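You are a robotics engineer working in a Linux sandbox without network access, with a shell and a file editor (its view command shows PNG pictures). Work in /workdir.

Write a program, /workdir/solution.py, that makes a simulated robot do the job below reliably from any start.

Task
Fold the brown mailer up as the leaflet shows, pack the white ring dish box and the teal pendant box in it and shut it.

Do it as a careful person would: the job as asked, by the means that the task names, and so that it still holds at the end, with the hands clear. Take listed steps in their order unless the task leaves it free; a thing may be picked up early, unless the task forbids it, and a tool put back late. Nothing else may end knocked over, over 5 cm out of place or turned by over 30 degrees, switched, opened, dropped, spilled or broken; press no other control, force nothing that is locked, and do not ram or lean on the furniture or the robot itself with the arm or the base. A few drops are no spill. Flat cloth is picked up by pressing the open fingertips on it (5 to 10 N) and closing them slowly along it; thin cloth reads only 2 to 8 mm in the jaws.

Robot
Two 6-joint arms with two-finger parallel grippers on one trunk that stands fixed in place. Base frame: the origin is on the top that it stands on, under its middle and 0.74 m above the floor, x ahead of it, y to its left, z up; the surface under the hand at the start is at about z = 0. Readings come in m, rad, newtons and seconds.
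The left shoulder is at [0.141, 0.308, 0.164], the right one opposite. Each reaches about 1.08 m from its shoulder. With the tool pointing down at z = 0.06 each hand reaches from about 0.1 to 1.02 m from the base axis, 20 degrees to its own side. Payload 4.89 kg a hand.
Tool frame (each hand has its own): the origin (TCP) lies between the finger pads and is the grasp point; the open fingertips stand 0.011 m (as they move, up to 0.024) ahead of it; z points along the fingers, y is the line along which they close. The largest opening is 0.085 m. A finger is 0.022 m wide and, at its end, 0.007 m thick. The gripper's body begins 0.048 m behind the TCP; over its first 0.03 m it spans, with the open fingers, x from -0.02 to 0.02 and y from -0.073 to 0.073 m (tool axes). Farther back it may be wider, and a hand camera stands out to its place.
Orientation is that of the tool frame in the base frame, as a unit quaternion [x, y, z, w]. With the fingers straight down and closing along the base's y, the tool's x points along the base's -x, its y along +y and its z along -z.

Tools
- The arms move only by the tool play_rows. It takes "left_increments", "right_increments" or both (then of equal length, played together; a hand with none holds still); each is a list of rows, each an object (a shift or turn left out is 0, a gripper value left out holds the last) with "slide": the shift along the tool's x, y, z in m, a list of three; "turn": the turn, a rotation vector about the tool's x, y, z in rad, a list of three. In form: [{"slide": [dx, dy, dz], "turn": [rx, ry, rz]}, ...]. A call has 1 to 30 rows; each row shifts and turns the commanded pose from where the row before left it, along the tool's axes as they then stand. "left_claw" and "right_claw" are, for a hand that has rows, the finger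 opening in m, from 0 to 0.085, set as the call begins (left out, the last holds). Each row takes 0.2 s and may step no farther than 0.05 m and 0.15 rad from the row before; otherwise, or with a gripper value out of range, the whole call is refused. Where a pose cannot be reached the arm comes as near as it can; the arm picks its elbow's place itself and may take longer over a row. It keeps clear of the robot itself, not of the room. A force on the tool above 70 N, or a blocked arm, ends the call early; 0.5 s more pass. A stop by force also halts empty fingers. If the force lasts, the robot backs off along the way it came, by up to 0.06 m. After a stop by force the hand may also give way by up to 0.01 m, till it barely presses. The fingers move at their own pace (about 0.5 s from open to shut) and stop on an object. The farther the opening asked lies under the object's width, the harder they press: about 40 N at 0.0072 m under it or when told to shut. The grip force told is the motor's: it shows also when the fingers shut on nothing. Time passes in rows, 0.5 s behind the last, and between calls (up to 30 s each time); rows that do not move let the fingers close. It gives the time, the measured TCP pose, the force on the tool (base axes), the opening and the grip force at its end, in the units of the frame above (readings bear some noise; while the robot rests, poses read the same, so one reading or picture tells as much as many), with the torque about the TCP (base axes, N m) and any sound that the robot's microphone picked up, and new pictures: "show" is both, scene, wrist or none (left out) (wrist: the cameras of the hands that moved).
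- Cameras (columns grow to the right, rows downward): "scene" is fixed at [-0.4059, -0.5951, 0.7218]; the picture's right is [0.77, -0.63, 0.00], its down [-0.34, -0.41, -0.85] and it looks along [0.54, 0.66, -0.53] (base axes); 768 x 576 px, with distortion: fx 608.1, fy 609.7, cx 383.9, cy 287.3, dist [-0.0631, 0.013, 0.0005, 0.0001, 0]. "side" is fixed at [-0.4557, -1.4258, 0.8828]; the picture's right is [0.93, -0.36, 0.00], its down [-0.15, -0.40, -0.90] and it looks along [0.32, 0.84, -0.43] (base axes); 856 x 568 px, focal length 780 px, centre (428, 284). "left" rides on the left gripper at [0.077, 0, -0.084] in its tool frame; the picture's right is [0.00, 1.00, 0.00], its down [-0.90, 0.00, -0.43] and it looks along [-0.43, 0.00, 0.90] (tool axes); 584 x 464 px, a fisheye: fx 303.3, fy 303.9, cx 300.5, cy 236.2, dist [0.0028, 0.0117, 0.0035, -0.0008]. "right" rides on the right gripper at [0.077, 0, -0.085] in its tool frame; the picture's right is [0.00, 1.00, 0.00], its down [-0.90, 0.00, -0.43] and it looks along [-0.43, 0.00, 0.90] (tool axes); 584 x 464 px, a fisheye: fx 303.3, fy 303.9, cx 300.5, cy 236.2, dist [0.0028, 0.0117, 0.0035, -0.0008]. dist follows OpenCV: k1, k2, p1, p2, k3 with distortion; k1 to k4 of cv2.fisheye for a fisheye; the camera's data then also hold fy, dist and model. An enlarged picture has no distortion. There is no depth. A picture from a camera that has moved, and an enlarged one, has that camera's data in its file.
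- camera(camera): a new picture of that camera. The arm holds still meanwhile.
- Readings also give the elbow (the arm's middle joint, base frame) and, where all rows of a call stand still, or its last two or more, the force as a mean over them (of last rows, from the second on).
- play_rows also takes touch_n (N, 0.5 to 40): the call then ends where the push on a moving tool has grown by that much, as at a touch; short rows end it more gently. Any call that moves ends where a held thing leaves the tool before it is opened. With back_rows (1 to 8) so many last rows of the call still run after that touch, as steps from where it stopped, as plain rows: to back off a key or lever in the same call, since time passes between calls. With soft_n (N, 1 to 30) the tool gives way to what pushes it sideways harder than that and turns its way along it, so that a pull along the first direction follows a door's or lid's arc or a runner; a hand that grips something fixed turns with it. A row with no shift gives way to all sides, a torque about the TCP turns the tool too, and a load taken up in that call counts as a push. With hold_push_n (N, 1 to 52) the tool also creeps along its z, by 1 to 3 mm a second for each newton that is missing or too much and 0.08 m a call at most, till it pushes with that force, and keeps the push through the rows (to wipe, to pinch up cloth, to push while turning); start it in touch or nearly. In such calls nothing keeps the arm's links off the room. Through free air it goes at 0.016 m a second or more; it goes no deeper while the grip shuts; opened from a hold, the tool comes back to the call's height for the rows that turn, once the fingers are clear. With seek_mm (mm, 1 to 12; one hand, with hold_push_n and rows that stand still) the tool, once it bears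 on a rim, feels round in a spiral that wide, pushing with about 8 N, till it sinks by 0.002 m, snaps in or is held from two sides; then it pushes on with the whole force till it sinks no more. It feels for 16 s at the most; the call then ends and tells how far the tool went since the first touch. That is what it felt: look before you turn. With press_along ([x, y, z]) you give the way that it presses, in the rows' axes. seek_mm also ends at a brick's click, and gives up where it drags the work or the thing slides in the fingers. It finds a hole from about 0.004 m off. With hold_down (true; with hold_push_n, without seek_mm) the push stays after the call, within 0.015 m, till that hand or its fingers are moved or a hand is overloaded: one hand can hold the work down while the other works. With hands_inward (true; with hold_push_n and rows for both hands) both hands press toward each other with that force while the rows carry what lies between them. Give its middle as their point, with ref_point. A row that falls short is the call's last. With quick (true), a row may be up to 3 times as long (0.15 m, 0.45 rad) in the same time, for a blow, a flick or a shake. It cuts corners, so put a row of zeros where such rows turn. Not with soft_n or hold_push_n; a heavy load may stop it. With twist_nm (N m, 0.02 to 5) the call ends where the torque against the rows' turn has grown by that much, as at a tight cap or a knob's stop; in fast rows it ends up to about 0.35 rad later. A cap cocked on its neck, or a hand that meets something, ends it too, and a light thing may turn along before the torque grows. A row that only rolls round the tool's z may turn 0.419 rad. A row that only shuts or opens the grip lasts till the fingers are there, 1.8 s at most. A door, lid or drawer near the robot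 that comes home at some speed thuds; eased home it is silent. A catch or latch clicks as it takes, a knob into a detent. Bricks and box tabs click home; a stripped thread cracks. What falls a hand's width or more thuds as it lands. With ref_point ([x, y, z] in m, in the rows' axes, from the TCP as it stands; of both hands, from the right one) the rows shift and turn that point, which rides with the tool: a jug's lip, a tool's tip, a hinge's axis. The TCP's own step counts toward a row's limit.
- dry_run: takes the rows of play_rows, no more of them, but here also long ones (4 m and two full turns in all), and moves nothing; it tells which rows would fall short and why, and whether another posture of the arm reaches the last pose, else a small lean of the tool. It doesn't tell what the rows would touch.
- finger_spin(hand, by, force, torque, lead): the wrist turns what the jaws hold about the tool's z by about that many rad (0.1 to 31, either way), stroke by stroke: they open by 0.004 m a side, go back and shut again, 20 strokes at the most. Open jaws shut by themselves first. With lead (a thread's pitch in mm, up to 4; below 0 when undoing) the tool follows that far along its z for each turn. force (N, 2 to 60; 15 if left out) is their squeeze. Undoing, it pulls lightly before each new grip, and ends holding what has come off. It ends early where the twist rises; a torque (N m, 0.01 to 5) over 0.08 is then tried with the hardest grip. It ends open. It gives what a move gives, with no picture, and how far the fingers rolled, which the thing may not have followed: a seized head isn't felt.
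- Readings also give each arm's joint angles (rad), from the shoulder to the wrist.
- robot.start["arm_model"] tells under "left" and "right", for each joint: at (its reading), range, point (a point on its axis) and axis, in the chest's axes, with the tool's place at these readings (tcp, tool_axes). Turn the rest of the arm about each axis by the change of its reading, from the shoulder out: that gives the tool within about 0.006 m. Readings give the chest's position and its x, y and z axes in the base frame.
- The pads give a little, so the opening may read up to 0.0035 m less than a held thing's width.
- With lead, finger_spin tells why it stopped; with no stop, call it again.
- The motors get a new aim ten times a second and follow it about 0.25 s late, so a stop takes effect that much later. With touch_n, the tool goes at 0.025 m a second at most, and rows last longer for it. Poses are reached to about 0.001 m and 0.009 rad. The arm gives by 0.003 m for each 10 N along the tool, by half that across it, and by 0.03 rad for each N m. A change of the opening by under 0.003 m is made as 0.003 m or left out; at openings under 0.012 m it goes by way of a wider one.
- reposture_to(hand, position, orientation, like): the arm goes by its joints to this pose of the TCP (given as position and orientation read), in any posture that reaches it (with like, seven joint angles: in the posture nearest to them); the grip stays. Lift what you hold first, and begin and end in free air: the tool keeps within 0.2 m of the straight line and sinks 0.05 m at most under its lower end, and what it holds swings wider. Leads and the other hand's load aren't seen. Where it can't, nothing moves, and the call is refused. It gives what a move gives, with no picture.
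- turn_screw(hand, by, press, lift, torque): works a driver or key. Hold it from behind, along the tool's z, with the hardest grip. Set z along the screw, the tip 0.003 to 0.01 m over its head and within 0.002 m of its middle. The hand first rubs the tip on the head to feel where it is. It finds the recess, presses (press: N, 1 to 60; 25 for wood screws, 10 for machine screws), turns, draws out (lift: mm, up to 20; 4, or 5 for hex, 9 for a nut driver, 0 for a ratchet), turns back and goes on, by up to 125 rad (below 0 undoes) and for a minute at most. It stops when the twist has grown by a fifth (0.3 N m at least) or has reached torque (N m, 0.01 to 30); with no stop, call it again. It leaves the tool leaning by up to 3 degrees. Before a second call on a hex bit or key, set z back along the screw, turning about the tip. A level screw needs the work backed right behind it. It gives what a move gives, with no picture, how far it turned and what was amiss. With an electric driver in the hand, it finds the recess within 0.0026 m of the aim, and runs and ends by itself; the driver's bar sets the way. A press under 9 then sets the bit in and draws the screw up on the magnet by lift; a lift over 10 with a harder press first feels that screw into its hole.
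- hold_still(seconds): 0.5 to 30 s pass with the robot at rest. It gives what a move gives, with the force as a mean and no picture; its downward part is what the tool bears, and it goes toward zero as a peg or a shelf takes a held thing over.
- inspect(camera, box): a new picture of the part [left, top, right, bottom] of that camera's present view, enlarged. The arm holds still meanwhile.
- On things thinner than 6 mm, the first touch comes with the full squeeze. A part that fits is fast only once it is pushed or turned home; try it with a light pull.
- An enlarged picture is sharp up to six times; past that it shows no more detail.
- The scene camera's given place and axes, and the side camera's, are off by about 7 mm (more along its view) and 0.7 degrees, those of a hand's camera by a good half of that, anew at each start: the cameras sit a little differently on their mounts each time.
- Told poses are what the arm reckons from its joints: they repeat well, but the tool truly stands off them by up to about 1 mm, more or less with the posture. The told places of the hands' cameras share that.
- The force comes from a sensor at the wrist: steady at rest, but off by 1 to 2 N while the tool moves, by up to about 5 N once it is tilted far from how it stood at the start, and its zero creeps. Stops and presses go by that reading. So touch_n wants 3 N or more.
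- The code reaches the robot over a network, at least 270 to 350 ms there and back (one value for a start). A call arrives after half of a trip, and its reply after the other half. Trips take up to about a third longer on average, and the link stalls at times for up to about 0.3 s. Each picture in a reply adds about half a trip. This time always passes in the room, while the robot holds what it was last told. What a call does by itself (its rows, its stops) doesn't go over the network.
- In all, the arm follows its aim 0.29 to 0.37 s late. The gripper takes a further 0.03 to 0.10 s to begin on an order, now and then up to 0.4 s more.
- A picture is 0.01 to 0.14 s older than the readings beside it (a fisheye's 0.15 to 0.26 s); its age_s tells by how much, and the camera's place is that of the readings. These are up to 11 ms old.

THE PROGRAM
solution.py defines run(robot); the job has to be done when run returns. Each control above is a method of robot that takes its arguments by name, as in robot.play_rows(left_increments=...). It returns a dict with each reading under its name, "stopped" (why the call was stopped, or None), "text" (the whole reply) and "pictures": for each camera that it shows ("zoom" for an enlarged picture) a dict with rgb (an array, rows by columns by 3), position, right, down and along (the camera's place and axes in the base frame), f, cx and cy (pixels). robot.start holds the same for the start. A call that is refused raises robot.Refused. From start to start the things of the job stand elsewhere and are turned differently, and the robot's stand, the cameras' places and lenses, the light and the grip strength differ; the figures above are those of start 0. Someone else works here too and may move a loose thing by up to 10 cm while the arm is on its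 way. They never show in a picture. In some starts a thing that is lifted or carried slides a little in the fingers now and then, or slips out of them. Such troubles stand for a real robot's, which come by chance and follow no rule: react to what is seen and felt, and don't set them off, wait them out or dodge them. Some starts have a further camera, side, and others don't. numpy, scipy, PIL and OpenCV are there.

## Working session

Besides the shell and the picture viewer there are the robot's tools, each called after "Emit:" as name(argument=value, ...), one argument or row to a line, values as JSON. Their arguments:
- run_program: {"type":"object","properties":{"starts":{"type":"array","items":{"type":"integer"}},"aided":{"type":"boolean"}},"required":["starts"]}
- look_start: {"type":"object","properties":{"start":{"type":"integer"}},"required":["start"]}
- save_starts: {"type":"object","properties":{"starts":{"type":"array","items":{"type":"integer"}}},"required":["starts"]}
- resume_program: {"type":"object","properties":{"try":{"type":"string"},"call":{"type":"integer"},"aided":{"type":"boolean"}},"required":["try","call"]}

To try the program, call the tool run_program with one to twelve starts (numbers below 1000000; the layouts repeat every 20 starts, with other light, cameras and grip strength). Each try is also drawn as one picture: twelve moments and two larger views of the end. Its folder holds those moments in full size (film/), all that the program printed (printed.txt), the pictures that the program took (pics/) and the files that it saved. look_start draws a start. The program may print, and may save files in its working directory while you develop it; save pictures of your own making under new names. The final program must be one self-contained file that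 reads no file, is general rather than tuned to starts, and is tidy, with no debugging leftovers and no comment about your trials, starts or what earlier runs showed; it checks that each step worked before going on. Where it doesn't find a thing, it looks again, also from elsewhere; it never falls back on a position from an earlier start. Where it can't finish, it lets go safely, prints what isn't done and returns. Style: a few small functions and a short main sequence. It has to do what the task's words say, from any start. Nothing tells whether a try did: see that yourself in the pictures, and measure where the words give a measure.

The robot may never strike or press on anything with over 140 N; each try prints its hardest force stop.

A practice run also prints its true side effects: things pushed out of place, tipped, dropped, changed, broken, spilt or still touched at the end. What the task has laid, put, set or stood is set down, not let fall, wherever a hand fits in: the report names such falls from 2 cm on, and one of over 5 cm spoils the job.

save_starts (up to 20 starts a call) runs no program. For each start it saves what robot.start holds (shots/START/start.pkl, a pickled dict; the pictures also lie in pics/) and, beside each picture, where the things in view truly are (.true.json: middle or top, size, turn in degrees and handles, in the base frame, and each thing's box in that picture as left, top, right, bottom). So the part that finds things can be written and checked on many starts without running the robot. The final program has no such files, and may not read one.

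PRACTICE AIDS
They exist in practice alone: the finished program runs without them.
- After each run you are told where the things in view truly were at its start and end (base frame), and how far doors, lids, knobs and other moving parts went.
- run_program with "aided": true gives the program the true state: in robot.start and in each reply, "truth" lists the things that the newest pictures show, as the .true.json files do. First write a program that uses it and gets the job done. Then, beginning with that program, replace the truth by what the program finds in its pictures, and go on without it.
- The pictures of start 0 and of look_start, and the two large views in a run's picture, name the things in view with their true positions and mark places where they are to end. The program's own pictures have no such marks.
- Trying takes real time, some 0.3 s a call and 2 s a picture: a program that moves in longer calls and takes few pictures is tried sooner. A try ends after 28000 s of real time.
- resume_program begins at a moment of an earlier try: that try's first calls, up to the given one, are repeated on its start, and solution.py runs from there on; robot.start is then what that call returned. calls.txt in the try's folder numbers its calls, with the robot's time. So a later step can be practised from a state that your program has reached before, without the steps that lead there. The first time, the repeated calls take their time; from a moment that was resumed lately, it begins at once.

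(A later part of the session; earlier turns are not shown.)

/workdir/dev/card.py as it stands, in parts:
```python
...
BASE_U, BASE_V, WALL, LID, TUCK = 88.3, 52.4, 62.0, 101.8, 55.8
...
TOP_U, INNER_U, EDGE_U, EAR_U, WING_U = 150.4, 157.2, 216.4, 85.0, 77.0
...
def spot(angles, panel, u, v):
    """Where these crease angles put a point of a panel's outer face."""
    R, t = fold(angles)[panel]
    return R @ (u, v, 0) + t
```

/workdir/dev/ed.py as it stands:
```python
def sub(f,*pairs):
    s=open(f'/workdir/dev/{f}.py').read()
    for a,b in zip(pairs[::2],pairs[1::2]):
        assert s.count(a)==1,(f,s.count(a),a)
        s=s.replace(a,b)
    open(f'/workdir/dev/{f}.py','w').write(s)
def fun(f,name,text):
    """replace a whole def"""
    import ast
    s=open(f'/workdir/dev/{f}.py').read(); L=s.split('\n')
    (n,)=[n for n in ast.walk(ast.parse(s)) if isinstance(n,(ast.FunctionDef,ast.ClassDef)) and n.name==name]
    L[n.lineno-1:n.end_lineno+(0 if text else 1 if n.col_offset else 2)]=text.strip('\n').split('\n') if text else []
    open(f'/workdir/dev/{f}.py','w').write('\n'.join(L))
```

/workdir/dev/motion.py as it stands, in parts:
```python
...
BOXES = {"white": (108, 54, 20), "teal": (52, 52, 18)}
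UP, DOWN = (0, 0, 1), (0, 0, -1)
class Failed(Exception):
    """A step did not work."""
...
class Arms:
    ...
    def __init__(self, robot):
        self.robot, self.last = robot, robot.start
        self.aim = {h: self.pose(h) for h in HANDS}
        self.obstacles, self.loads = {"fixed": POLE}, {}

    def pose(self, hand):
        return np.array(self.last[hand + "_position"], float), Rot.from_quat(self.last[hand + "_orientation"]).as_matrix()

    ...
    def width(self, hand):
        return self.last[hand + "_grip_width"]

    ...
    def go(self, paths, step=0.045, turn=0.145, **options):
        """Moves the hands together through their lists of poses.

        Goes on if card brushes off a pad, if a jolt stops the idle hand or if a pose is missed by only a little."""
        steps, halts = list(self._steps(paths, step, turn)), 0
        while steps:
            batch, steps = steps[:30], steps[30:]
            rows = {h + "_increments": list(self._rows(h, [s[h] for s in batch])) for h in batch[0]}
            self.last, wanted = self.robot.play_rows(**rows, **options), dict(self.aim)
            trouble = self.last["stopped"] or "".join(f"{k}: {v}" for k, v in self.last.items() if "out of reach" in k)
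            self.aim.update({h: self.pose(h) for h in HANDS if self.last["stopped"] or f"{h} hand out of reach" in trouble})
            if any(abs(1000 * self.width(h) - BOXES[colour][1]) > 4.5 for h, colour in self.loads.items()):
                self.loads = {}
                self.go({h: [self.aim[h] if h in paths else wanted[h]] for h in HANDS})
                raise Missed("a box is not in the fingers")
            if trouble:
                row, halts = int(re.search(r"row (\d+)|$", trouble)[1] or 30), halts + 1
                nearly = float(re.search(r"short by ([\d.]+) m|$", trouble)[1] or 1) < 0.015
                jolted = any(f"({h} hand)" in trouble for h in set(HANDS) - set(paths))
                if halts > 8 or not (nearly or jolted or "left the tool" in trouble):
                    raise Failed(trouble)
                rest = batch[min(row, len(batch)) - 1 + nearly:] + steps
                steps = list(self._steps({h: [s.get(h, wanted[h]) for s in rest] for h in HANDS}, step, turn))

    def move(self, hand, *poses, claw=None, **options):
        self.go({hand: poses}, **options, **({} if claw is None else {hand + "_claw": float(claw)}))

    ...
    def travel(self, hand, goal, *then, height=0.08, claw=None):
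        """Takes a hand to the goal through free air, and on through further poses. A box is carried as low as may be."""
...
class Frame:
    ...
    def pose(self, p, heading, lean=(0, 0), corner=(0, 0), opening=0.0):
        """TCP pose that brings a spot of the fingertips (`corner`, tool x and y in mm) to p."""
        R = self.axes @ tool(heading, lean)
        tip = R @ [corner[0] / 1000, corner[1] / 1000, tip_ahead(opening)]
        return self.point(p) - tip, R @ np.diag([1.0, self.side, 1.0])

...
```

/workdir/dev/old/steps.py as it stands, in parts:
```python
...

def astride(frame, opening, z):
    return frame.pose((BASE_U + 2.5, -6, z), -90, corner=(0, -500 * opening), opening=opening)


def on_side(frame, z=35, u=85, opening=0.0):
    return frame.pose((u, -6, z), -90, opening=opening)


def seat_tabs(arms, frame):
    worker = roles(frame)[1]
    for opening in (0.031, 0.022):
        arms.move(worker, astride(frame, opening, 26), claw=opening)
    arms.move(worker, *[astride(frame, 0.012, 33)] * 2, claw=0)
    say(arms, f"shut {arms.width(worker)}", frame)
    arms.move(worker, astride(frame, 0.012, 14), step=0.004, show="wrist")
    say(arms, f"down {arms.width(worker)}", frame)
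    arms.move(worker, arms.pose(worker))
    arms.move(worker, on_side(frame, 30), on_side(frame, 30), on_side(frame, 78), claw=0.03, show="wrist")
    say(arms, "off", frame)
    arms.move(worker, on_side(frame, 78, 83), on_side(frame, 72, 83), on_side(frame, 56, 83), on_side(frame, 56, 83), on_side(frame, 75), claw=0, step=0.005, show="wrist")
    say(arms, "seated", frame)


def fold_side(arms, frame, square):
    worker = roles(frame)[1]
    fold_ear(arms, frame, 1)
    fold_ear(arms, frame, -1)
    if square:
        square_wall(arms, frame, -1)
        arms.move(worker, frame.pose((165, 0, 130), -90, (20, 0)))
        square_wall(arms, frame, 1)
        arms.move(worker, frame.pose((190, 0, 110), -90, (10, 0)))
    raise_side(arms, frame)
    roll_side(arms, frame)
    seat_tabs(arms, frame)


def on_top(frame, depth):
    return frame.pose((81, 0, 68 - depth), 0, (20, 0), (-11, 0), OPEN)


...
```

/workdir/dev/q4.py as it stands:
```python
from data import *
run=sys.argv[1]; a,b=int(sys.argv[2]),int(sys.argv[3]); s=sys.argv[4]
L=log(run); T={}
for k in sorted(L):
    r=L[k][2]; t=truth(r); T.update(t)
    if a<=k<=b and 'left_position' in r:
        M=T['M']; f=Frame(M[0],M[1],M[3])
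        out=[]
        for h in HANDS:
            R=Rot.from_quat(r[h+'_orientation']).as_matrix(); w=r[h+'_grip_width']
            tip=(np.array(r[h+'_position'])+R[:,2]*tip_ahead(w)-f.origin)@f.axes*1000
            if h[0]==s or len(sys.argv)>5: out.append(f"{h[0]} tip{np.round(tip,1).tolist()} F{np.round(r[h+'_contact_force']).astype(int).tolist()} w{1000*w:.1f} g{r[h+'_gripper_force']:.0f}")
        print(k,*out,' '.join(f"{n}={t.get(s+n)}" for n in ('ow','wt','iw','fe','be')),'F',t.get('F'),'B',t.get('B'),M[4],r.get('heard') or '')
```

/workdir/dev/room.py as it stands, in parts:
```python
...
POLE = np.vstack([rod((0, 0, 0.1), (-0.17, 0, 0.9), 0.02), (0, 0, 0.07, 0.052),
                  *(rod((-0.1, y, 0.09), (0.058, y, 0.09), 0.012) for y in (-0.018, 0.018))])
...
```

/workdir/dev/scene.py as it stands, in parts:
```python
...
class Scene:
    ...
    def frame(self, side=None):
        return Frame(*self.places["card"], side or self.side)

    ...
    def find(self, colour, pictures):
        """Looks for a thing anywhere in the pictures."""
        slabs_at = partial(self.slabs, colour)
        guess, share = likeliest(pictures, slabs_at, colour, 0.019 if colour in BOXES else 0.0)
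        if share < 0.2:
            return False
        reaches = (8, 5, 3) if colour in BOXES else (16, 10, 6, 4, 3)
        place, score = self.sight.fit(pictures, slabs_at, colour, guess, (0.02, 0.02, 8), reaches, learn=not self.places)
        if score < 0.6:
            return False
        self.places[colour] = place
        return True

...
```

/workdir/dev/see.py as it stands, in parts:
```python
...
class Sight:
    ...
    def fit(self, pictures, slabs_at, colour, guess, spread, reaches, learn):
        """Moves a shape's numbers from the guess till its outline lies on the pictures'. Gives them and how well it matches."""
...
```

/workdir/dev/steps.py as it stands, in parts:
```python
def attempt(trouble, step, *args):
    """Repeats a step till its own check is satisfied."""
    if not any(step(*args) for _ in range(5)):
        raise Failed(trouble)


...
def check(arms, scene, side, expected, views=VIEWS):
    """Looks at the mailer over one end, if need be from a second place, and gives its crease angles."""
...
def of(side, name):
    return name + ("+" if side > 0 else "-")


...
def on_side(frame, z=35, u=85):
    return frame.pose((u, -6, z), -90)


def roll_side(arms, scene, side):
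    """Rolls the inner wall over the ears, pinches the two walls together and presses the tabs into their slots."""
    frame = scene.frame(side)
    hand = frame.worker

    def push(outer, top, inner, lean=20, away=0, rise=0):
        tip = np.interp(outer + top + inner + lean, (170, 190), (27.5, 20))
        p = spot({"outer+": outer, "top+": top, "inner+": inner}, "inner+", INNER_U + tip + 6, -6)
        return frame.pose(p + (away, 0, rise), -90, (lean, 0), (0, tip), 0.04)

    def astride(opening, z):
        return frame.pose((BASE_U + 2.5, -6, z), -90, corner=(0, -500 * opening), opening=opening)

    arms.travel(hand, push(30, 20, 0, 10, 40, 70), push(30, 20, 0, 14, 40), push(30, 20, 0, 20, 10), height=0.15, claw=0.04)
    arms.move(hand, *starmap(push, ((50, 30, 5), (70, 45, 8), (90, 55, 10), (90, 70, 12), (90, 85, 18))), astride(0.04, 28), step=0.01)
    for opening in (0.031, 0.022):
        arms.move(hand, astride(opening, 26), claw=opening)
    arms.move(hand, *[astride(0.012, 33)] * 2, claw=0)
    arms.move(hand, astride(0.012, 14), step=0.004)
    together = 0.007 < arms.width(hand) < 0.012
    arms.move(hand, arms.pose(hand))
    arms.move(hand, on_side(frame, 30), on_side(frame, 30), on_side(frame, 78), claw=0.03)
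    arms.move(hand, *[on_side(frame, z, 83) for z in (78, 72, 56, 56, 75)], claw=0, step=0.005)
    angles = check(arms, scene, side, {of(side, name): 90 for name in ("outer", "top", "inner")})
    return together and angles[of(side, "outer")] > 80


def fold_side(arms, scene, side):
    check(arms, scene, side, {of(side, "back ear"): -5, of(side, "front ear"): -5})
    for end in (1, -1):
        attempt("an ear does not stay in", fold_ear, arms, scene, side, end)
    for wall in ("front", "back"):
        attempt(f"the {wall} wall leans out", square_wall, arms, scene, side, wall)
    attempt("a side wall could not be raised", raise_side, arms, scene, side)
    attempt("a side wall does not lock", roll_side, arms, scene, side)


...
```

```bash
cd /workdir/dev && cat > e1.py <<'E'
from ed import *
sub('scene','''        reaches = (8, 5, 3) if colour in BOXES else (16, 10, 6, 4, 3)
        place, score = self.sight.fit(pictures, slabs_at, colour, guess, (0.02, 0.02, 8), reaches, learn=not self.places)
''','''        place, score = self.sight.fit(pictures, slabs_at, colour, guess, (0.02, 0.02, 8), (16, 10, 6, 4, 3), learn=not self.places)
''')
sub('motion','''self.obstacles, self.loads = {"fixed": POLE}, {}''','''self.obstacles, self.loads, self.clicks = {"fixed": POLE}, {}, 0''',
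'''            trouble = self.last["stopped"] or''','''            self.clicks += self.last.get("heard", "").count("click")
            trouble = self.last["stopped"] or''')
fun('steps','roll_side','''
def astride(frame, opening, z):
    """One finger against the outer wall, the other over the base."""
    return frame.pose((BASE_U + 2.5, -6, z), -90, corner=(0, -500 * opening), opening=opening)


def roll_side(arms, frame):
    """Rolls the inner wall over the ears till the fingers stand astride both walls."""
    def push(outer, top, inner, lean=20, away=0, rise=0):
        tip = np.interp(outer + top + inner + lean, (170, 190), (27.5, 20))
        p = spot({"outer+": outer, "top+": top, "inner+": inner}, "inner+", INNER_U + tip + 6, -6)
        return frame.pose(p + (away, 0, rise), -90, (lean, 0), (0, tip), 0.04)

    arms.travel(frame.worker, push(30, 20, 0, 10, 40, 70), push(30, 20, 0, 14, 40), push(30, 20, 0, 20, 10), height=0.15, claw=0.04)
    way = (50, 30, 5), (70, 45, 8), (90, 55, 10), (90, 70, 12), (90, 85, 18)
    arms.move(frame.worker, *starmap(push, way), astride(frame, 0.04, 28), step=0.01)
    arms.move(frame.worker, astride(frame, 0.031, 24), astride(frame, 0.031, 15), claw=0.031)


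def seat_tabs(arms, frame):
    """Pinches the walls together, easing the tabs over the base, and slides down them with a light grip till the tabs click."""
    hand = frame.worker
    arms.move(hand, astride(frame, 0.022, 13), claw=0.022)
    arms.move(hand, astride(frame, 0.012, 18), astride(frame, 0.012, 24), step=0.004, claw=0)
    if arms.width(hand) < 0.012:
        arms.move(hand, astride(frame, 0.009, 5), step=0.004, claw=0.005 if arms.last[hand + "_gripper_force"] > 34 else None)
        arms.move(hand, arms.pose(hand))
    return arms.clicks > 0


def lock_side(arms, scene, side):
    """Rolls a side wall over, seats its tabs in their slots and presses its top flat."""
    frame, arms.clicks = scene.frame(side), 0
    roll_side(arms, frame)
    attempt("the tabs of a side wall do not click home", seat_tabs, arms, frame)
    arms.move(frame.worker, on_side(frame, 25), on_side(frame, 25), on_side(frame, 78), claw=0.03)
    arms.move(frame.worker, *[on_side(frame, z, 83) for z in (78, 72, 56, 56, 75)], claw=0, step=0.005)
    if check(arms, scene, side, {of(side, name): 90 for name in ("outer", "top", "inner")})[of(side, "outer")] < 80:
        raise Failed("a side wall does not stay up")
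''')
sub('steps','''    attempt("a side wall does not lock", roll_side, arms, scene, side)''','''    lock_side(arms, scene, side)''')
E
python3 e1.py; cd .. && ./mk -r 046_start72 fold_sides -u fold_sides
```

```text
resume at call 121
```

```bash
cd /workdir && ./mk
```

```text
(no output)
```

Emit:
run_program(
  starts=[61,66,69,72,75,77],
  aided=true,
)

```text
start 61: the program ran to its end; ended at 513 s after 190 calls; force stops 0; side effects: none; picture: runs/047_start61/film.png
truly, at the start (base frame, m): brown mailer middle [0.107, 0.17, 0.002], turned -126.0 degrees; white ring dish box middle [0.221, -0.137, 0.01], turned -73.0 degrees; brown mailer inside top [0.111, 0.168, 0.003], turned -126.0 degrees; teal pendant box middle [0.042, -0.185, 0.009], turned 106.0 degrees; mailer leaflet middle [0.462, 0.022, 0.133], turned -95.0 degrees; brown mailer tuck flap middle [0.304, 0.027, 0.002], turned to -0.0 degrees (shut 90.0, open 0.0)
truly, at the end (base frame, m): brown mailer middle [0.213, -0.12, 0.002], turned -89.0 degrees; white ring dish box middle [0.376, -0.327, 0.01], turned 90.0 degrees; brown mailer inside top [0.217, -0.119, 0.003], turned -89.0 degrees; teal pendant box middle [-0.044, -0.161, 0.009], turned 90.0 degrees; brown mailer tuck flap middle [0.275, -0.118, 0.192], turned to 13.7 degrees (shut 90.0, open 0.0); brown mailer left lid wing middle [0.273, -0.019, 0.114], turned to 1.4 degrees (shut 90.0, open 0.0); brown mailer right lid wing middle [0.277, -0.218, 0.114], turned to 0.8 degrees (shut 90.0, open 0.0); brown mailer lid middle [0.275, -0.118, 0.114], turned to 1.0 degrees (shut 90.0, open 0.0); brown mailer left wall top middle [0.211, -0.034, 0.064], turned to 77.6 degrees (shut 90.0, open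 0.0); brown mailer left inner wall middle [0.211, -0.038, 0.035], turned to 101.6 degrees (shut 90.0, open 0.0); brown mailer left outer wall middle [0.211, -0.031, 0.033], turned to 89.6 degrees (shut 90.0, open 0.0); brown mailer left front ear middle [0.179, -0.035, 0.033], turned to 89.4 degrees (shut 90.0, open 0.0); brown mailer left back ear middle [0.244, -0.034, 0.033], turned to 89.4 degrees (shut 90.0, open 0.0); brown mailer right front ear middle [0.159, -0.229, 0.031], turned to -0.7 degrees (shut 90.0, open 0.0); brown mailer front wall middle [0.157, -0.121, 0.032], turned to 84.3 degrees (shut 90.0, open 0.0); brown mailer right back ear middle [0.271, -0.227, 0.031], turned to -0.7 degrees (shut 90.0, open 0.0)
truly, parts that move: brown mailer tuck flap turns from 90 (shut) to 0 (open) degrees: -0 at the start, -9.7 to 84.1 on the way, 13.7 at the end; brown mailer left lid wing turns from 90 (shut) to 0 (open) degrees: 0 at the start, 0 to 1.5 on the way, 1.4 at the end; brown mailer left back ear turns from 90 (shut) to 0 (open) degrees: 0 at the start, -14.2 to 150.6 on the way, 89.4 at the end; brown mailer lid turns from 90 (shut) to 0 (open) degrees: -0 at the start, -0 to 6.9 on the way, 1 at the end; brown mailer back wall turns from 90 (shut) to 0 (open) degrees: -0 at the start, -0.1 to 142.9 on the way, 84.5 at the end; brown mailer left outer wall turns from 90 (shut) to 0 (open) degrees: -0 at the start, -15.5 to 89.9 on the way, 89.6 at the end; brown mailer left wall top turns from 90 (shut) to 0 (open) degrees: 0 at the start, 0 to 94.3 on the way, 77.6 at the end; brown mailer left inner wall turns from 90 (shut) to 0 (open) degrees: 0 at the start, 0 to 109.9 on the way, 101.6 at the end
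Stopped: Failed('the tabs of a side wall do not click home'). Not done: fold_s; fold_w; pack_b; shut_m.

start 66: the program ran to its end; ended at 449 s after 173 calls; force stops 0; side effects: none; picture: runs/047_start66/film.png
truly, at the start (base frame, m): brown mailer middle [0.042, 0.173, 0.002], turned -101.0 degrees; white ring dish box middle [0.327, -0.124, 0.01], turned 128.0 degrees; brown mailer inside top [0.046, 0.173, 0.003], turned -101.0 degrees; teal pendant box middle [0.064, -0.136, 0.009], turned 58.0 degrees; mailer leaflet middle [0.484, 0.227, 0.133], turned -96.0 degrees; brown mailer left lid wing middle [0.224, 0.239, 0.002], turned to 0.0 degrees (shut 90.0, open 0.0); brown mailer left back ear middle [0.144, 0.263, 0.002], turned to 0.0 degrees (shut 90.0, open 0.0); brown mailer left inner wall middle [0.079, 0.357, 0.002], turned to 0.0 degrees (shut 90.0, open 0.0); brown mailer left wall top middle [0.072, 0.324, 0.002], turned to 0.0 degrees (shut 90.0, open 0.0); brown mailer tuck flap middle [0.281, 0.125, 0.002], turned to -0.0 degrees (shut 90.0, open 0.0); brown mailer left outer wall middle [0.066, 0.29, 0.002], turned to -0.0 degrees (shut 90.0, open 0.0); brown mailer lid middle [0.204, 0.141, 0.002], turned to -0.0 degrees (shut 90.0, open 0.0)
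truly, at the end (base frame, m): brown mailer middle [0.211, -0.118, 0.002], turned -89.0 degrees; white ring dish box middle [0.485, -0.16, 0.01], turned 90.0 degrees; brown mailer inside top [0.215, -0.118, 0.003], turned -89.0 degrees; teal pendant box middle [-0.044, -0.161, 0.009], turned 90.0 degrees; brown mailer tuck flap middle [0.275, -0.118, 0.192], turned to 14.5 degrees (shut 90.0, open 0.0); brown mailer left lid wing middle [0.273, -0.018, 0.114], turned to 1.4 degrees (shut 90.0, open 0.0); brown mailer right lid wing middle [0.275, -0.217, 0.114], turned to 0.8 degrees (shut 90.0, open 0.0); brown mailer lid middle [0.275, -0.118, 0.114], turned to 0.9 degrees (shut 90.0, open 0.0); brown mailer left inner wall middle [0.21, -0.022, 0.064], turned to 66.8 degrees (shut 90.0, open 0.0); brown mailer left wall top middle [0.209, 0.008, 0.053], turned to 48.5 degrees (shut 90.0, open 0.0); brown mailer left front ear middle [0.177, -0.032, 0.033], turned to 86.7 degrees (shut 90.0, open 0.0); brown mailer left back ear middle [0.243, -0.032, 0.033], turned to 87.6 degrees (shut 90.0, open 0.0); brown mailer left outer wall middle [0.21, -0.011, 0.026], turned to 51.2 degrees (shut 90.0, open 0.0); brown mailer right front ear middle [0.156, -0.227, 0.031], turned to -0.8 degrees (shut 90.0, open 0.0); brown mailer front wall middle [0.155, -0.119, 0.032], turned to 83.8 degrees (shut 90.0, open 0.0); brown mailer right back ear middle [0.268, -0.226, 0.031], turned to -0.7 degrees (shut 90.0, open 0.0)
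truly, parts that move: brown mailer left lid wing turns from 90 (shut) to 0 (open) degrees: 0 at the start, 0 to 1.5 on the way, 1.4 at the end; brown mailer left back ear turns from 90 (shut) to 0 (open) degrees: 0 at the start, -13.6 to 152.9 on the way, 87.6 at the end; brown mailer left inner wall turns from 90 (shut) to 0 (open) degrees: 0 at the start, 0 to 113.4 on the way, 66.8 at the end; brown mailer left wall top turns from 90 (shut) to 0 (open) degrees: 0 at the start, 0 to 92.8 on the way, 48.5 at the end; brown mailer tuck flap turns from 90 (shut) to 0 (open) degrees: -0 at the start, -8.5 to 84.2 on the way, 14.5 at the end; brown mailer left outer wall turns from 90 (shut) to 0 (open) degrees: -0 at the start, -20.5 to 90 on the way, 51.2 at the end; brown mailer lid turns from 90 (shut) to 0 (open) degrees: -0 at the start, -0 to 7.2 on the way, 0.9 at the end; brown mailer right lid wing turns from 90 (shut) to 0 (open) degrees: 0 at the start, 0 to 1.1 on the way, 0.8 at the end
Stopped: Failed('the tabs of a side wall do not click home'). Not done: fold_s; fold_w; pack_b; shut_m.

start 69: the program ran to its end; ended at 729 s after 288 calls; force stops 0; side effects: none; picture: runs/047_start69/film.png
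truly, at the start (base frame, m): brown mailer middle [0.072, 0.168, 0.002], turned -104.0 degrees; white ring dish box middle [0.44, -0.16, 0.01], turned 83.0 degrees; brown mailer inside top [0.076, 0.167, 0.003], turned -104.0 degrees; teal pendant box middle [0.201, -0.141, 0.009], turned -114.0 degrees; mailer leaflet middle [0.53, 0.244, 0.133], turned -82.0 degrees; brown mailer left lid wing middle [0.257, 0.224, 0.002], turned to 0.0 degrees (shut 90.0, open 0.0); brown mailer tuck flap middle [0.308, 0.108, 0.002], turned to -0.0 degrees (shut 90.0, open 0.0); brown mailer left back ear middle [0.178, 0.252, 0.002], turned to 0.0 degrees (shut 90.0, open 0.0)
truly, at the end (base frame, m): brown mailer middle [0.221, -0.003, 0.002], turned -89.0 degrees; white ring dish box middle [0.22, -0.001, 0.013], turned 91.0 degrees; brown mailer inside top [0.225, -0.002, 0.003], turned -89.0 degrees; teal pendant box middle [0.221, 0.0, 0.032], turned -179.0 degrees; brown mailer left wall top middle [0.22, 0.083, 0.064], turned to 88.4 degrees (shut 90.0, open 0.0); brown mailer right wall top middle [0.222, -0.088, 0.063], turned to 91.3 degrees (shut 90.0, open 0.0); brown mailer lid middle [0.222, -0.002, 0.061], turned to 91.5 degrees (shut 90.0, open 0.0); brown mailer left lid wing middle [0.222, 0.07, 0.039], turned to 100.3 degrees (shut 90.0, open 0.0); brown mailer left inner wall middle [0.22, 0.079, 0.033], turned to 91.0 degrees (shut 90.0, open 0.0); brown mailer left outer wall middle [0.22, 0.086, 0.033], turned to 89.6 degrees (shut 90.0, open 0.0); brown mailer left front ear middle [0.19, 0.082, 0.031], turned to 89.5 degrees (shut 90.0, open 0.0); brown mailer left back ear middle [0.249, 0.083, 0.031], turned to 89.5 degrees (shut 90.0, open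 0.0); brown mailer right lid wing middle [0.224, -0.075, 0.039], turned to 100.8 degrees (shut 90.0, open 0.0); brown mailer right back ear middle [0.251, -0.087, 0.031], turned to 89.5 degrees (shut 90.0, open 0.0); brown mailer right outer wall middle [0.222, -0.091, 0.033], turned to 89.6 degrees (shut 90.0, open 0.0); brown mailer right inner wall middle [0.222, -0.084, 0.033], turned to 88.1 degrees (shut 90.0, open 0.0)
truly, parts that move: brown mailer left lid wing turns from 90 (shut) to 0 (open) degrees: 0 at the start, 0 to 172 on the way, 100.3 at the end; brown mailer tuck flap turns from 90 (shut) to 0 (open) degrees: -0 at the start, -8.7 to 107.3 on the way, 88.1 at the end; brown mailer left back ear turns from 90 (shut) to 0 (open) degrees: 0 at the start, -14.7 to 152.1 on the way, 89.5 at the end; brown mailer lid turns from 90 (shut) to 0 (open) degrees: -0 at the start, -8.9 to 91.5 on the way, 91.5 at the end; brown mailer back wall turns from 90 (shut) to 0 (open) degrees: -0 at the start, -0.1 to 143.2 on the way, 91 at the end; brown mailer right lid wing turns from 90 (shut) to 0 (open) degrees: 0 at the start, 0 to 172 on the way, 100.8 at the end; brown mailer right back ear turns from 90 (shut) to 0 (open) degrees: 0 at the start, -14.7 to 159.2 on the way, 89.5 at the end; brown mailer left outer wall turns from 90 (shut) to 0 (open) degrees: -0 at the start, -18.6 to 90.4 on the way, 89.6 at the end

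start 72: the program ran to its end; ended at 727 s after 281 calls; force stops 0; side effects: none; picture: runs/047_start72/film.png
truly, at the start (base frame, m): brown mailer middle [0.055, 0.204, 0.002], turned -58.0 degrees; white ring dish box middle [0.253, -0.147, 0.01], turned 117.0 degrees; brown mailer inside top [0.058, 0.206, 0.003], turned -58.0 degrees; teal pendant box middle [0.017, -0.192, 0.009], turned -16.0 degrees; mailer leaflet middle [0.441, 0.072, 0.133], turned -86.0 degrees; brown mailer tuck flap middle [0.262, 0.334, 0.002], turned to -0.0 degrees (shut 90.0, open 0.0); brown mailer right lid wing middle [0.248, 0.208, 0.002], turned to 0.0 degrees (shut 90.0, open 0.0); brown mailer lid middle [0.195, 0.292, 0.002], turned to -0.0 degrees (shut 90.0, open 0.0); brown mailer left lid wing middle [0.142, 0.377, 0.002], turned to 0.0 degrees (shut 90.0, open 0.0); brown mailer right inner wall middle [0.155, 0.045, 0.002], turned to 0.0 degrees (shut 90.0, open 0.0); brown mailer right back ear middle [0.182, 0.156, 0.002], turned to 0.0 degrees (shut 90.0, open 0.0)
truly, at the end (base frame, m): brown mailer middle [0.223, -0.003, 0.002], turned -88.0 degrees; white ring dish box middle [0.222, -0.003, 0.013], turned -88.0 degrees; brown mailer inside top [0.227, -0.003, 0.003], turned -88.0 degrees; teal pendant box middle [0.223, -0.002, 0.032], turned -88.0 degrees; brown mailer left wall top middle [0.22, 0.082, 0.064], turned to 89.0 degrees (shut 90.0, open 0.0); brown mailer right wall top middle [0.226, -0.089, 0.063], turned to 92.4 degrees (shut 90.0, open 0.0); brown mailer lid middle [0.224, -0.003, 0.061], turned to 91.5 degrees (shut 90.0, open 0.0); brown mailer left lid wing middle [0.222, 0.069, 0.039], turned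 to 100.8 degrees (shut 90.0, open 0.0); brown mailer left inner wall middle [0.22, 0.078, 0.033], turned to 90.4 degrees (shut 90.0, open 0.0); brown mailer left outer wall middle [0.22, 0.085, 0.033], turned to 89.6 degrees (shut 90.0, open 0.0); brown mailer left back ear middle [0.249, 0.083, 0.031], turned to 89.5 degrees (shut 90.0, open 0.0); brown mailer right lid wing middle [0.227, -0.076, 0.039], turned to 101.0 degrees (shut 90.0, open 0.0); brown mailer right back ear middle [0.255, -0.087, 0.031], turned to 89.5 degrees (shut 90.0, open 0.0); brown mailer right outer wall middle [0.226, -0.092, 0.033], turned to 89.6 degrees (shut 90.0, open 0.0); brown mailer right inner wall middle [0.226, -0.085, 0.033], turned to 86.9 degrees (shut 90.0, open 0.0); brown mailer right front ear middle [0.196, -0.09, 0.031], turned to 89.5 degrees (shut 90.0, open 0.0)
truly, parts that move: brown mailer tuck flap turns from 90 (shut) to 0 (open) degrees: -0 at the start, -9.5 to 107.5 on the way, 88.1 at the end; brown mailer right lid wing turns from 90 (shut) to 0 (open) degrees: 0 at the start, 0 to 172 on the way, 101 at the end; brown mailer lid turns from 90 (shut) to 0 (open) degrees: -0 at the start, -9.1 to 91.5 on the way, 91.5 at the end; brown mailer left lid wing turns from 90 (shut) to 0 (open) degrees: 0 at the start, -0.9 to 172 on the way, 100.8 at the end; brown mailer right inner wall turns from 90 (shut) to 0 (open) degrees: 0 at the start, -0.1 to 110.3 on the way, 86.9 at the end; brown mailer right back ear turns from 90 (shut) to 0 (open) degrees: 0 at the start, -14.2 to 160.6 on the way, 89.5 at the end; brown mailer right wall top turns from 90 (shut) to 0 (open) degrees: 0 at the start, 0 to 99.3 on the way, 92.4 at the end; brown mailer right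 outer wall turns from 90 (shut) to 0 (open) degrees: -0 at the start, -0.1 to 90.4 on the way, 89.6 at the end

start 75: the program ran to its end; ended at 645 s after 249 calls; force stops 1, the hardest at 70 N; side effects: none; picture: runs/047_start75/film.png
truly, at the start (base frame, m): brown mailer middle [0.099, -0.203, 0.002], turned -121.0 degrees; white ring dish box middle [0.153, -0.697, 0.01], turned -24.0 degrees; brown mailer inside top [0.102, -0.205, 0.003], turned -121.0 degrees; teal pendant box middle [0.295, -0.612, 0.009], turned -174.0 degrees; mailer leaflet middle [0.454, -0.239, 0.133], turned -86.0 degrees; brown mailer left lid wing middle [0.292, -0.201, 0.002], turned to 0.0 degrees (shut 90.0, open 0.0); brown mailer left inner wall middle [0.194, -0.042, 0.002], turned to 0.0 degrees (shut 90.0, open 0.0); brown mailer left back ear middle [0.224, -0.152, 0.002], turned to 0.0 degrees (shut 90.0, open 0.0); brown mailer left wall top middle [0.177, -0.071, 0.002], turned to 0.0 degrees (shut 90.0, open 0.0); brown mailer left outer wall middle [0.159, -0.1, 0.002], turned to -0.0 degrees (shut 90.0, open 0.0); brown mailer lid middle [0.241, -0.287, 0.002], turned to -0.0 degrees (shut 90.0, open 0.0); brown mailer tuck flap middle [0.308, -0.327, 0.002], turned to -0.0 degrees (shut 90.0, open 0.0); brown mailer back wall middle [0.171, -0.246, 0.002], turned to -0.0 degrees (shut 90.0, open 0.0); brown mailer left front ear middle [0.083, -0.068, 0.002], turned to -0.0 degrees (shut 90.0, open 0.0)
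truly, at the end (base frame, m): brown mailer middle [0.223, -0.001, 0.002], turned -89.0 degrees; white ring dish box middle [0.221, -0.001, 0.013], turned 91.0 degrees; brown mailer inside top [0.227, 0.0, 0.003], turned -89.0 degrees; teal pendant box middle [0.221, -0.004, 0.032], turned 1.0 degrees; brown mailer left wall top middle [0.222, 0.085, 0.063], turned to 93.2 degrees (shut 90.0, open 0.0); brown mailer right wall top middle [0.225, -0.086, 0.064], turned to 88.3 degrees (shut 90.0, open 0.0); brown mailer lid middle [0.224, -0.001, 0.061], turned to 91.5 degrees (shut 90.0, open 0.0); brown mailer left lid wing middle [0.224, 0.072, 0.039], turned to 101.1 degrees (shut 90.0, open 0.0); brown mailer left outer wall middle [0.222, 0.088, 0.033], turned to 89.6 degrees (shut 90.0, open 0.0); brown mailer left inner wall middle [0.222, 0.081, 0.033], turned to 86.2 degrees (shut 90.0, open 0.0); brown mailer left front ear middle [0.192, 0.084, 0.031], turned to 89.5 degrees (shut 90.0, open 0.0); brown mailer left back ear middle [0.251, 0.085, 0.031], turned to 89.5 degrees (shut 90.0, open 0.0); brown mailer right lid wing middle [0.226, -0.073, 0.039], turned to 101.0 degrees (shut 90.0, open 0.0); brown mailer right back ear middle [0.253, -0.085, 0.031], turned to 89.5 degrees (shut 90.0, open 0.0); brown mailer right outer wall middle [0.225, -0.089, 0.033], turned to 89.6 degrees (shut 90.0, open 0.0); brown mailer right inner wall middle [0.225, -0.082, 0.033], turned to 91.1 degrees (shut 90.0, open 0.0)
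truly, parts that move: brown mailer left lid wing turns from 90 (shut) to 0 (open) degrees: 0 at the start, 0 to 172 on the way, 101.1 at the end; brown mailer left inner wall turns from 90 (shut) to 0 (open) degrees: 0 at the start, -0.1 to 110.1 on the way, 86.2 at the end; brown mailer left back ear turns from 90 (shut) to 0 (open) degrees: 0 at the start, -16.6 to 155.8 on the way, 89.5 at the end; brown mailer left wall top turns from 90 (shut) to 0 (open) degrees: 0 at the start, 0 to 99.5 on the way, 93.2 at the end; brown mailer left outer wall turns from 90 (shut) to 0 (open) degrees: -0 at the start, -0 to 90.4 on the way, 89.6 at the end; brown mailer lid turns from 90 (shut) to 0 (open) degrees: -0 at the start, -7.4 to 91.5 on the way, 91.5 at the end; brown mailer tuck flap turns from 90 (shut) to 0 (open) degrees: -0 at the start, -9.5 to 105.8 on the way, 88.1 at the end; brown mailer back wall turns from 90 (shut) to 0 (open) degrees: -0 at the start, -0 to 143.6 on the way, 91 at the end

start 77: the program ran to its end; ended at 723 s after 284 calls; force stops 0; side effects: none; picture: runs/047_start77/film.png
truly, at the start (base frame, m): brown mailer middle [0.243, -0.191, 0.002], turned 87.0 degrees; white ring dish box middle [0.139, 0.108, 0.01], turned -53.0 degrees; brown mailer inside top [0.239, -0.191, 0.003], turned 87.0 degrees; teal pendant box middle [0.067, 0.216, 0.009], turned 106.0 degrees; brown mailer left front ear middle [0.32, -0.302, 0.002], turned to -0.0 degrees (shut 90.0, open 0.0); brown mailer left inner wall middle [0.234, -0.378, 0.002], turned to 0.0 degrees (shut 90.0, open 0.0); brown mailer left wall top middle [0.236, -0.345, 0.002], turned to 0.0 degrees (shut 90.0, open 0.0); brown mailer front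 wall middle [0.326, -0.195, 0.002], turned to 0.0 degrees (shut 90.0, open 0.0); brown mailer left outer wall middle [0.237, -0.31, 0.002], turned to -0.0 degrees (shut 90.0, open 0.0); brown mailer right front ear middle [0.33, -0.087, 0.002], turned to -0.0 degrees (shut 90.0, open 0.0)
truly, at the end (base frame, m): brown mailer middle [0.223, 0.003, 0.002], turned -92.0 degrees; white ring dish box middle [0.22, 0.002, 0.013], turned -91.0 degrees; brown mailer inside top [0.227, 0.003, 0.003], turned -92.0 degrees; teal pendant box middle [0.22, 0.004, 0.032], turned 178.0 degrees; brown mailer right wall top middle [0.22, -0.082, 0.064], turned to 90.8 degrees (shut 90.0, open 0.0); brown mailer left wall top middle [0.226, 0.089, 0.064], turned to 90.6 degrees (shut 90.0, open 0.0); brown mailer lid middle [0.223, 0.003, 0.061], turned to 91.5 degrees (shut 90.0, open 0.0); brown mailer right lid wing middle [0.222, -0.069, 0.039], turned to 101.0 degrees (shut 90.0, open 0.0); brown mailer right outer wall middle [0.22, -0.085, 0.033], turned to 89.6 degrees (shut 90.0, open 0.0); brown mailer right inner wall middle [0.22, -0.078, 0.033], turned to 88.5 degrees (shut 90.0, open 0.0); brown mailer right front ear middle [0.19, -0.081, 0.031], turned to 89.6 degrees (shut 90.0, open 0.0); brown mailer right back ear middle [0.249, -0.083, 0.031], turned to 89.5 degrees (shut 90.0, open 0.0); brown mailer left lid wing middle [0.227, 0.076, 0.039], turned to 101.0 degrees (shut 90.0, open 0.0); brown mailer left outer wall middle [0.226, 0.092, 0.033], turned to 89.6 degrees (shut 90.0, open 0.0); brown mailer left back ear middle [0.255, 0.088, 0.031], turned to 89.5 degrees (shut 90.0, open 0.0); brown mailer left inner wall middle [0.226, 0.085, 0.033], turned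 to 88.8 degrees (shut 90.0, open 0.0)
truly, parts that move: brown mailer left front ear turns from 90 (shut) to 0 (open) degrees: -0 at the start, -7.6 to 157.8 on the way, 89.5 at the end; brown mailer left inner wall turns from 90 (shut) to 0 (open) degrees: 0 at the start, 0 to 110.4 on the way, 88.8 at the end; brown mailer left wall top turns from 90 (shut) to 0 (open) degrees: 0 at the start, 0 to 99.5 on the way, 90.6 at the end; brown mailer front wall turns from 90 (shut) to 0 (open) degrees: 0 at the start, 0 to 140 on the way, 89.3 at the end; brown mailer left outer wall turns from 90 (shut) to 0 (open) degrees: -0 at the start, -0.3 to 90.4 on the way, 89.6 at the end; brown mailer right front ear turns from 90 (shut) to 0 (open) degrees: -0 at the start, -7.6 to 157.5 on the way, 89.6 at the end; brown mailer right inner wall turns from 90 (shut) to 0 (open) degrees: 0 at the start, 0 to 109.3 on the way, 88.5 at the end; brown mailer right wall top turns from 90 (shut) to 0 (open) degrees: 0 at the start, 0 to 93.5 on the way, 90.8 at the end
```

```bash
cd /workdir/dev && export OMP_NUM_THREADS=1; for s in 61 66 69 72 75 77; do echo "--- $s"; grep -E "seat_tabs" ../runs/047_start$s/notes.txt | cut -d' ' -f1 | tr '\n' ' '; grep -E "heard|force on" ../runs/047_start$s/notes.txt | cut -c1-220; done; a=$(grep -m1 seat_tabs ../runs/047_start61/notes.txt | cut -d' ' -f1 | tr -d '#'); python3 q4.py 047_start61 $((a-1)) $((a+11)) l;  a=$(grep -m1 seat_tabs ../runs/047_start66/notes.txt | cut -d' ' -f1 | tr -d '#'); python3 q4.py 047_start66 $((a-1)) $((a+11)) l
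```

```text
--- 61
#169 #170 #171 #172 #173 #174 #175 #176 #177 #178 #179 #180 #181 #182 #183 #184 #185 #186 #187 #188 --- 66
#152 #153 #154 #155 #156 #157 #158 #159 #160 #161 #162 #163 #164 #165 #166 #167 #168 #169 #170 #171 --- 69
#170 #171 #172 #173 #206 #207 #208 #209 #172 seat_tabs:1147 t=460.7 L[-5,4,27]w9.2 r[-2,-2,37]w0.0 M=(0.214,-0.119,0.002,-89.0,0) liw=99.3 lwt=81.1 heard:click, click
#208 seat_tabs:1147 t=549.3 l[0,0,11]w9.5 R[-5,-8,29]w9.2 M=(0.216,0.116,0.002,-90.0,0) riw=100.1 rwt=80.3 heard:click, click
--- 72
#157 #158 #159 #160 #199 #200 #201 #202 #159 seat_tabs:1147 t=433.9 L[-2,-1,19]w9.4 r[-1,1,34]w0.0 M=(0.216,-0.118,0.002,-89.0,0) liw=98.1 lwt=82.3 heard:click, click
#201 seat_tabs:1147 t=540.1 l[0,1,12]w9.7 R[-1,-7,18]w9.4 M=(0.216,0.116,0.002,-90.0,0) riw=98.2 rwt=82.2 heard:click, click
--- 75
#132 #133 #134 #135 #168 #169 #170 #171 #37 lift_edge:896 t=89.0 l[1,0,2]w0.0 R[0,0,1]w50.0 M=(0.102,-0.206,0.002,-121.0,0) stopped:stopped in row 1 (left hand): the force on the tool passed its limit at 70 N (the readings are from after the 
#134 seat_tabs:1147 t=374.3 l[-3,3,39]w0.0 R[-5,-3,20]w9.2 M=(0.214,0.114,0.002,-91.0,0) riw=99.1 rwt=81.3 heard:click, click
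#170 seat_tabs:1147 t=463.5 L[-3,10,26]w9.2 r[-1,-3,8]w9.7 M=(0.217,-0.118,0.002,-90.0,0) liw=100.0 lwt=80.3 heard:click, click
--- 77
#154 #155 #156 #157 #196 #197 #198 #199 #200 #201 #202 #203 #156 seat_tabs:1147 t=423.4 l[-4,2,37]w0.0 R[-2,-4,19]w9.6 M=(0.214,0.119,0.002,-91.0,0) riw=99.8 rwt=80.6 heard:click, click
#203 seat_tabs:1148 t=535.6 L[-2,2,-1]w9.6 r[2,-1,8]w9.6  heard:click, click
168 l tip[-75.7, -5.6, 15.4] F[-1, -1, 1] w31.2 g0 ow=89.2 wt=94.3 iw=62.8 fe=89.3 be=89.4 F 84.7 B 84.8 0 
169 l tip[-77.2, -5.5, 14.3] F[-1, -8, 1] w24.3 g7 ow=89.0 wt=93.3 iw=69.3 fe=89.3 be=89.3 F 84.8 B 84.9 0 
170 l tip[-84.2, -5.2, 19.8] F[0, -6, -11] w9.1 g26 ow=89.9 wt=70.2 iw=109.9 fe=89.5 be=89.5 F 84.7 B 84.8 1 
171 l tip[-84.6, -5.4, 15.9] F[-5, 2, 28] w9.1 g25 ow=89.9 wt=71.5 iw=108.6 fe=89.5 be=89.5 F 84.7 B 84.8 0 
172 l tip[-84.6, -5.3, 15.8] F[-1, 1, 4] w9.1 g26 ow=89.9 wt=72.4 iw=107.8 fe=89.5 be=89.5 F 84.7 B 84.8 0 
173 l tip[-80.3, -5.5, 13.1] F[0, 0, 0] w22.4 g0 ow=89.7 wt=74.2 iw=104.9 fe=89.5 be=89.5 F 84.6 B 84.8 0 
174 l tip[-84.3, -6.0, 18.8] F[1, -10, -14] w9.7 g26 ow=89.8 wt=73.6 iw=106.6 fe=89.5 be=89.5 F 84.6 B 84.7 2 
175 l tip[-85.2, -5.7, 12.6] F[-3, -1, 18] w9.1 g26 ow=89.8 wt=74.5 iw=105.7 fe=89.5 be=89.5 F 84.6 B 84.7 0 
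176 l tip[-85.1, -5.7, 12.6] F[0, 1, 5] w9.1 g26 ow=89.8 wt=75.1 iw=105.2 fe=89.5 be=89.5 F 84.6 B 84.7 0 
177 l tip[-79.8, -5.6, 12.5] F[0, 0, 0] w22.4 g0 ow=89.7 wt=75.4 iw=103.8 fe=89.4 be=89.4 F 84.6 B 84.7 0 
178 l tip[-84.3, -6.0, 18.9] F[0, -10, -14] w9.7 g26 ow=89.7 wt=74.5 iw=105.7 fe=89.4 be=89.4 F 84.5 B 84.7 2 
179 l tip[-85.2, -5.9, 12.3] F[-3, 1, 20] w9.1 g26 ow=89.8 wt=75.5 iw=104.8 fe=89.5 be=89.5 F 84.5 B 84.7 0 
180 l tip[-85.2, -5.9, 12.3] F[0, 0, 0] w9.1 g26 ow=89.7 wt=76.0 iw=104.3 fe=89.5 be=89.5 F 84.5 B 84.7 0 
151 l tip[-76.0, -5.3, 15.6] F[0, -1, 2] w31.2 g0 ow=89.9 wt=92.8 iw=64.2 fe=90.7 be=89.5 F 84.5 B 84.3 0 
152 l tip[-78.2, -5.4, 14.9] F[-1, -7, 4] w23.6 g5 ow=89.0 wt=90.9 iw=72.7 fe=89.3 be=89.3 F 84.3 B 84.4 0 
153 l tip[-85.1, -4.3, 20.4] F[0, -9, -11] w9.1 g34 ow=89.9 wt=69.1 iw=111.0 fe=89.5 be=89.5 F 84.2 B 84.4 1 
154 l tip[-85.9, -4.4, 16.2] F[-7, 2, 29] w9.1 g34 ow=90.0 wt=70.1 iw=110.0 fe=89.5 be=89.5 F 84.2 B 84.4 0 
155 l tip[-85.9, -4.4, 16.3] F[-3, -2, 0] w9.1 g34 ow=89.9 wt=70.3 iw=109.8 fe=89.5 be=89.5 F 84.2 B 84.4 0 
156 l tip[-81.1, -4.4, 12.8] F[0, 0, 0] w22.0 g0 ow=89.8 wt=69.4 iw=109.3 fe=89.5 be=89.5 F 84.2 B 84.4 0 
157 l tip[-85.0, -4.2, 19.1] F[0, -10, -14] w9.1 g44 ow=90.0 wt=67.1 iw=112.9 fe=89.5 be=89.5 F 84.1 B 84.3 2 
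158 l tip[-84.8, -4.4, 12.7] F[-6, 2, 20] w9.1 g18 ow=90.0 wt=68.0 iw=112.0 fe=89.5 be=89.5 F 84.1 B 84.3 0 
159 l tip[-84.8, -4.2, 12.7] F[-4, -1, -1] w9.1 g18 ow=90.0 wt=68.8 iw=111.2 fe=89.5 be=89.5 F 84.1 B 84.3 0 
160 l tip[-79.9, -4.5, 13.3] F[0, 0, 0] w22.4 g0 ow=89.0 wt=68.7 iw=98.2 fe=89.3 be=89.3 F 84.1 B 84.3 0 
161 l tip[-84.8, -4.7, 19.4] F[0, -10, -14] w9.7 g44 ow=90.0 wt=66.7 iw=113.3 fe=89.5 be=89.5 F 84.0 B 84.2 2 
162 l tip[-84.8, -4.3, 13.1] F[-6, 2, 21] w9.1 g18 ow=90.0 wt=67.8 iw=112.2 fe=89.5 be=89.5 F 84.0 B 84.2 0 
163 l tip[-84.9, -4.2, 13.0] F[-3, -1, 0] w9.1 g19 ow=90.0 wt=68.6 iw=111.4 fe=89.5 be=89.5 F 84.0 B 84.2 0 
```

```bash
cd /workdir/dev && cat > e1.py <<'E'
from ed import *
sub('steps','''> 34 else None)
''','''> 32 else None)
        arms.push(hand, DOWN, 42)
        arms.move(hand, *[arms.aim[hand]] * 5)
''')
E
python3 e1.py; grep -B4 -A4 "force on" ../runs/047_start75/notes.txt | cut -c1-330; cd ..; ./mk -r 047_start66 fold_sides -u fold_sides
```

```text
#33 pinch_flap:916 t=83.2 L[-5,8,25]w0.0 r[0,0,0]w50.0 
#34 pinch_flap:917 t=84.3 L[-7,10,36]w0.0 r[0,0,1]w50.0 
#35 pinch_flap:917 t=85.5 L[-8,13,46]w0.0 r[0,0,0]w50.0 
#36 lift_edge:895 t=87.8 l[-6,10,45]w0.0 R[-8,4,2]w52.4 M=(0.1,-0.204,0.002,-121.0,0)
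#37 lift_edge:896 t=89.0 l[1,0,2]w0.0 R[0,0,1]w50.0 M=(0.102,-0.206,0.002,-121.0,0) stopped:stopped in row 1 (left hand): the force on the tool passed its limit at 70 N (the readings are from after the 
#38 lift_edge:896 t=91.4 L[1,1,45]w0.0 R[-11,9,2]w53.7 
#39 lift_edge:896 t=92.6 l[-1,1,46]w0.0 R[-16,11,2]w55.1 M=(0.102,-0.207,0.002,-121.0,0)
#40 lift_edge:896 t=93.7 l[1,0,45]w0.0 R[-18,11,1]w55.6 M=(0.103,-0.207,0.002,-121.0,0)
#41 lift_edge:899 t=97.3 l[2,-1,45]w0.0 R[-10,5,8]w53.7 F=50.3
resume at call 117
```

Emit:
resume_program(
  try="047_start66",
  call=117,
  aided=true,
)

```text
start 66: the program ran to its end; ended at 527 s after 85 calls; force stops 0; side effects: none; picture: runs/048_start66/film.png
truly, at the start (base frame, m): brown mailer middle [0.042, 0.173, 0.002], turned -101.0 degrees; white ring dish box middle [0.327, -0.124, 0.01], turned 128.0 degrees; brown mailer inside top [0.046, 0.173, 0.003], turned -101.0 degrees; teal pendant box middle [0.064, -0.136, 0.009], turned 58.0 degrees; mailer leaflet middle [0.484, 0.227, 0.133], turned -96.0 degrees; brown mailer left lid wing middle [0.224, 0.239, 0.002], turned to 0.0 degrees (shut 90.0, open 0.0); brown mailer left back ear middle [0.144, 0.263, 0.002], turned to 0.0 degrees (shut 90.0, open 0.0); brown mailer left inner wall middle [0.079, 0.357, 0.002], turned to 0.0 degrees (shut 90.0, open 0.0); brown mailer left wall top middle [0.072, 0.324, 0.002], turned to 0.0 degrees (shut 90.0, open 0.0); brown mailer tuck flap middle [0.281, 0.125, 0.002], turned to -0.0 degrees (shut 90.0, open 0.0); brown mailer left outer wall middle [0.066, 0.29, 0.002], turned to -0.0 degrees (shut 90.0, open 0.0); brown mailer lid middle [0.204, 0.141, 0.002], turned to -0.0 degrees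 (shut 90.0, open 0.0)
truly, at the end (base frame, m): brown mailer middle [0.216, -0.001, 0.002], turned -89.0 degrees; white ring dish box middle [0.485, -0.16, 0.01], turned 90.0 degrees; brown mailer inside top [0.22, -0.001, 0.003], turned -89.0 degrees; teal pendant box middle [-0.044, -0.161, 0.009], turned 90.0 degrees; brown mailer tuck flap middle [0.268, 0.0, 0.192], turned to 12.6 degrees (shut 90.0, open 0.0); brown mailer left lid wing middle [0.27, 0.099, 0.115], turned to 1.3 degrees (shut 90.0, open 0.0); brown mailer right lid wing middle [0.272, -0.1, 0.115], turned to 0.8 degrees (shut 90.0, open 0.0); brown mailer lid middle [0.271, 0.0, 0.114], turned to -1.2 degrees (shut 90.0, open 0.0); brown mailer left wall top middle [0.215, 0.084, 0.064], turned to 88.7 degrees (shut 90.0, open 0.0); brown mailer right wall top middle [0.217, -0.086, 0.063], turned to 92.7 degrees (shut 90.0, open 0.0); brown mailer left inner wall middle [0.215, 0.081, 0.033], turned to 90.6 degrees (shut 90.0, open 0.0); brown mailer left outer wall middle [0.215, 0.088, 0.033], turned to 89.5 degrees (shut 90.0, open 0.0); brown mailer left front ear middle [0.186, 0.084, 0.031], turned to 89.4 degrees (shut 90.0, open 0.0); brown mailer left back ear middle [0.245, 0.085, 0.031], turned to 89.4 degrees (shut 90.0, open 0.0); brown mailer right back ear middle [0.247, -0.086, 0.031], turned to 89.5 degrees (shut 90.0, open 0.0); brown mailer front wall middle [0.163, -0.001, 0.032], turned to 89.2 degrees (shut 90.0, open 0.0)
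truly, parts that move: brown mailer left lid wing turns from 90 (shut) to 0 (open) degrees: 0 at the start, 0 to 1.4 on the way, 1.3 at the end; brown mailer left back ear turns from 90 (shut) to 0 (open) degrees: 0 at the start, -13.6 to 152.4 on the way, 89.4 at the end; brown mailer left inner wall turns from 90 (shut) to 0 (open) degrees: 0 at the start, 0 to 110.6 on the way, 90.6 at the end; brown mailer left wall top turns from 90 (shut) to 0 (open) degrees: 0 at the start, 0 to 93 on the way, 88.7 at the end; brown mailer tuck flap turns from 90 (shut) to 0 (open) degrees: -0 at the start, -8.5 to 84.2 on the way, 12.6 at the end; brown mailer left outer wall turns from 90 (shut) to 0 (open) degrees: -0 at the start, -20.5 to 90.4 on the way, 89.5 at the end; brown mailer lid turns from 90 (shut) to 0 (open) degrees: -0 at the start, -1.2 to 7.2 on the way, -1.2 at the end; brown mailer right lid wing turns from 90 (shut) to 0 (open) degrees: 0 at the start, 0 to 1.1 on the way, 0.8 at the end
Stopped: until. Not done: fold_s; fold_w; pack_b; shut_m.
```

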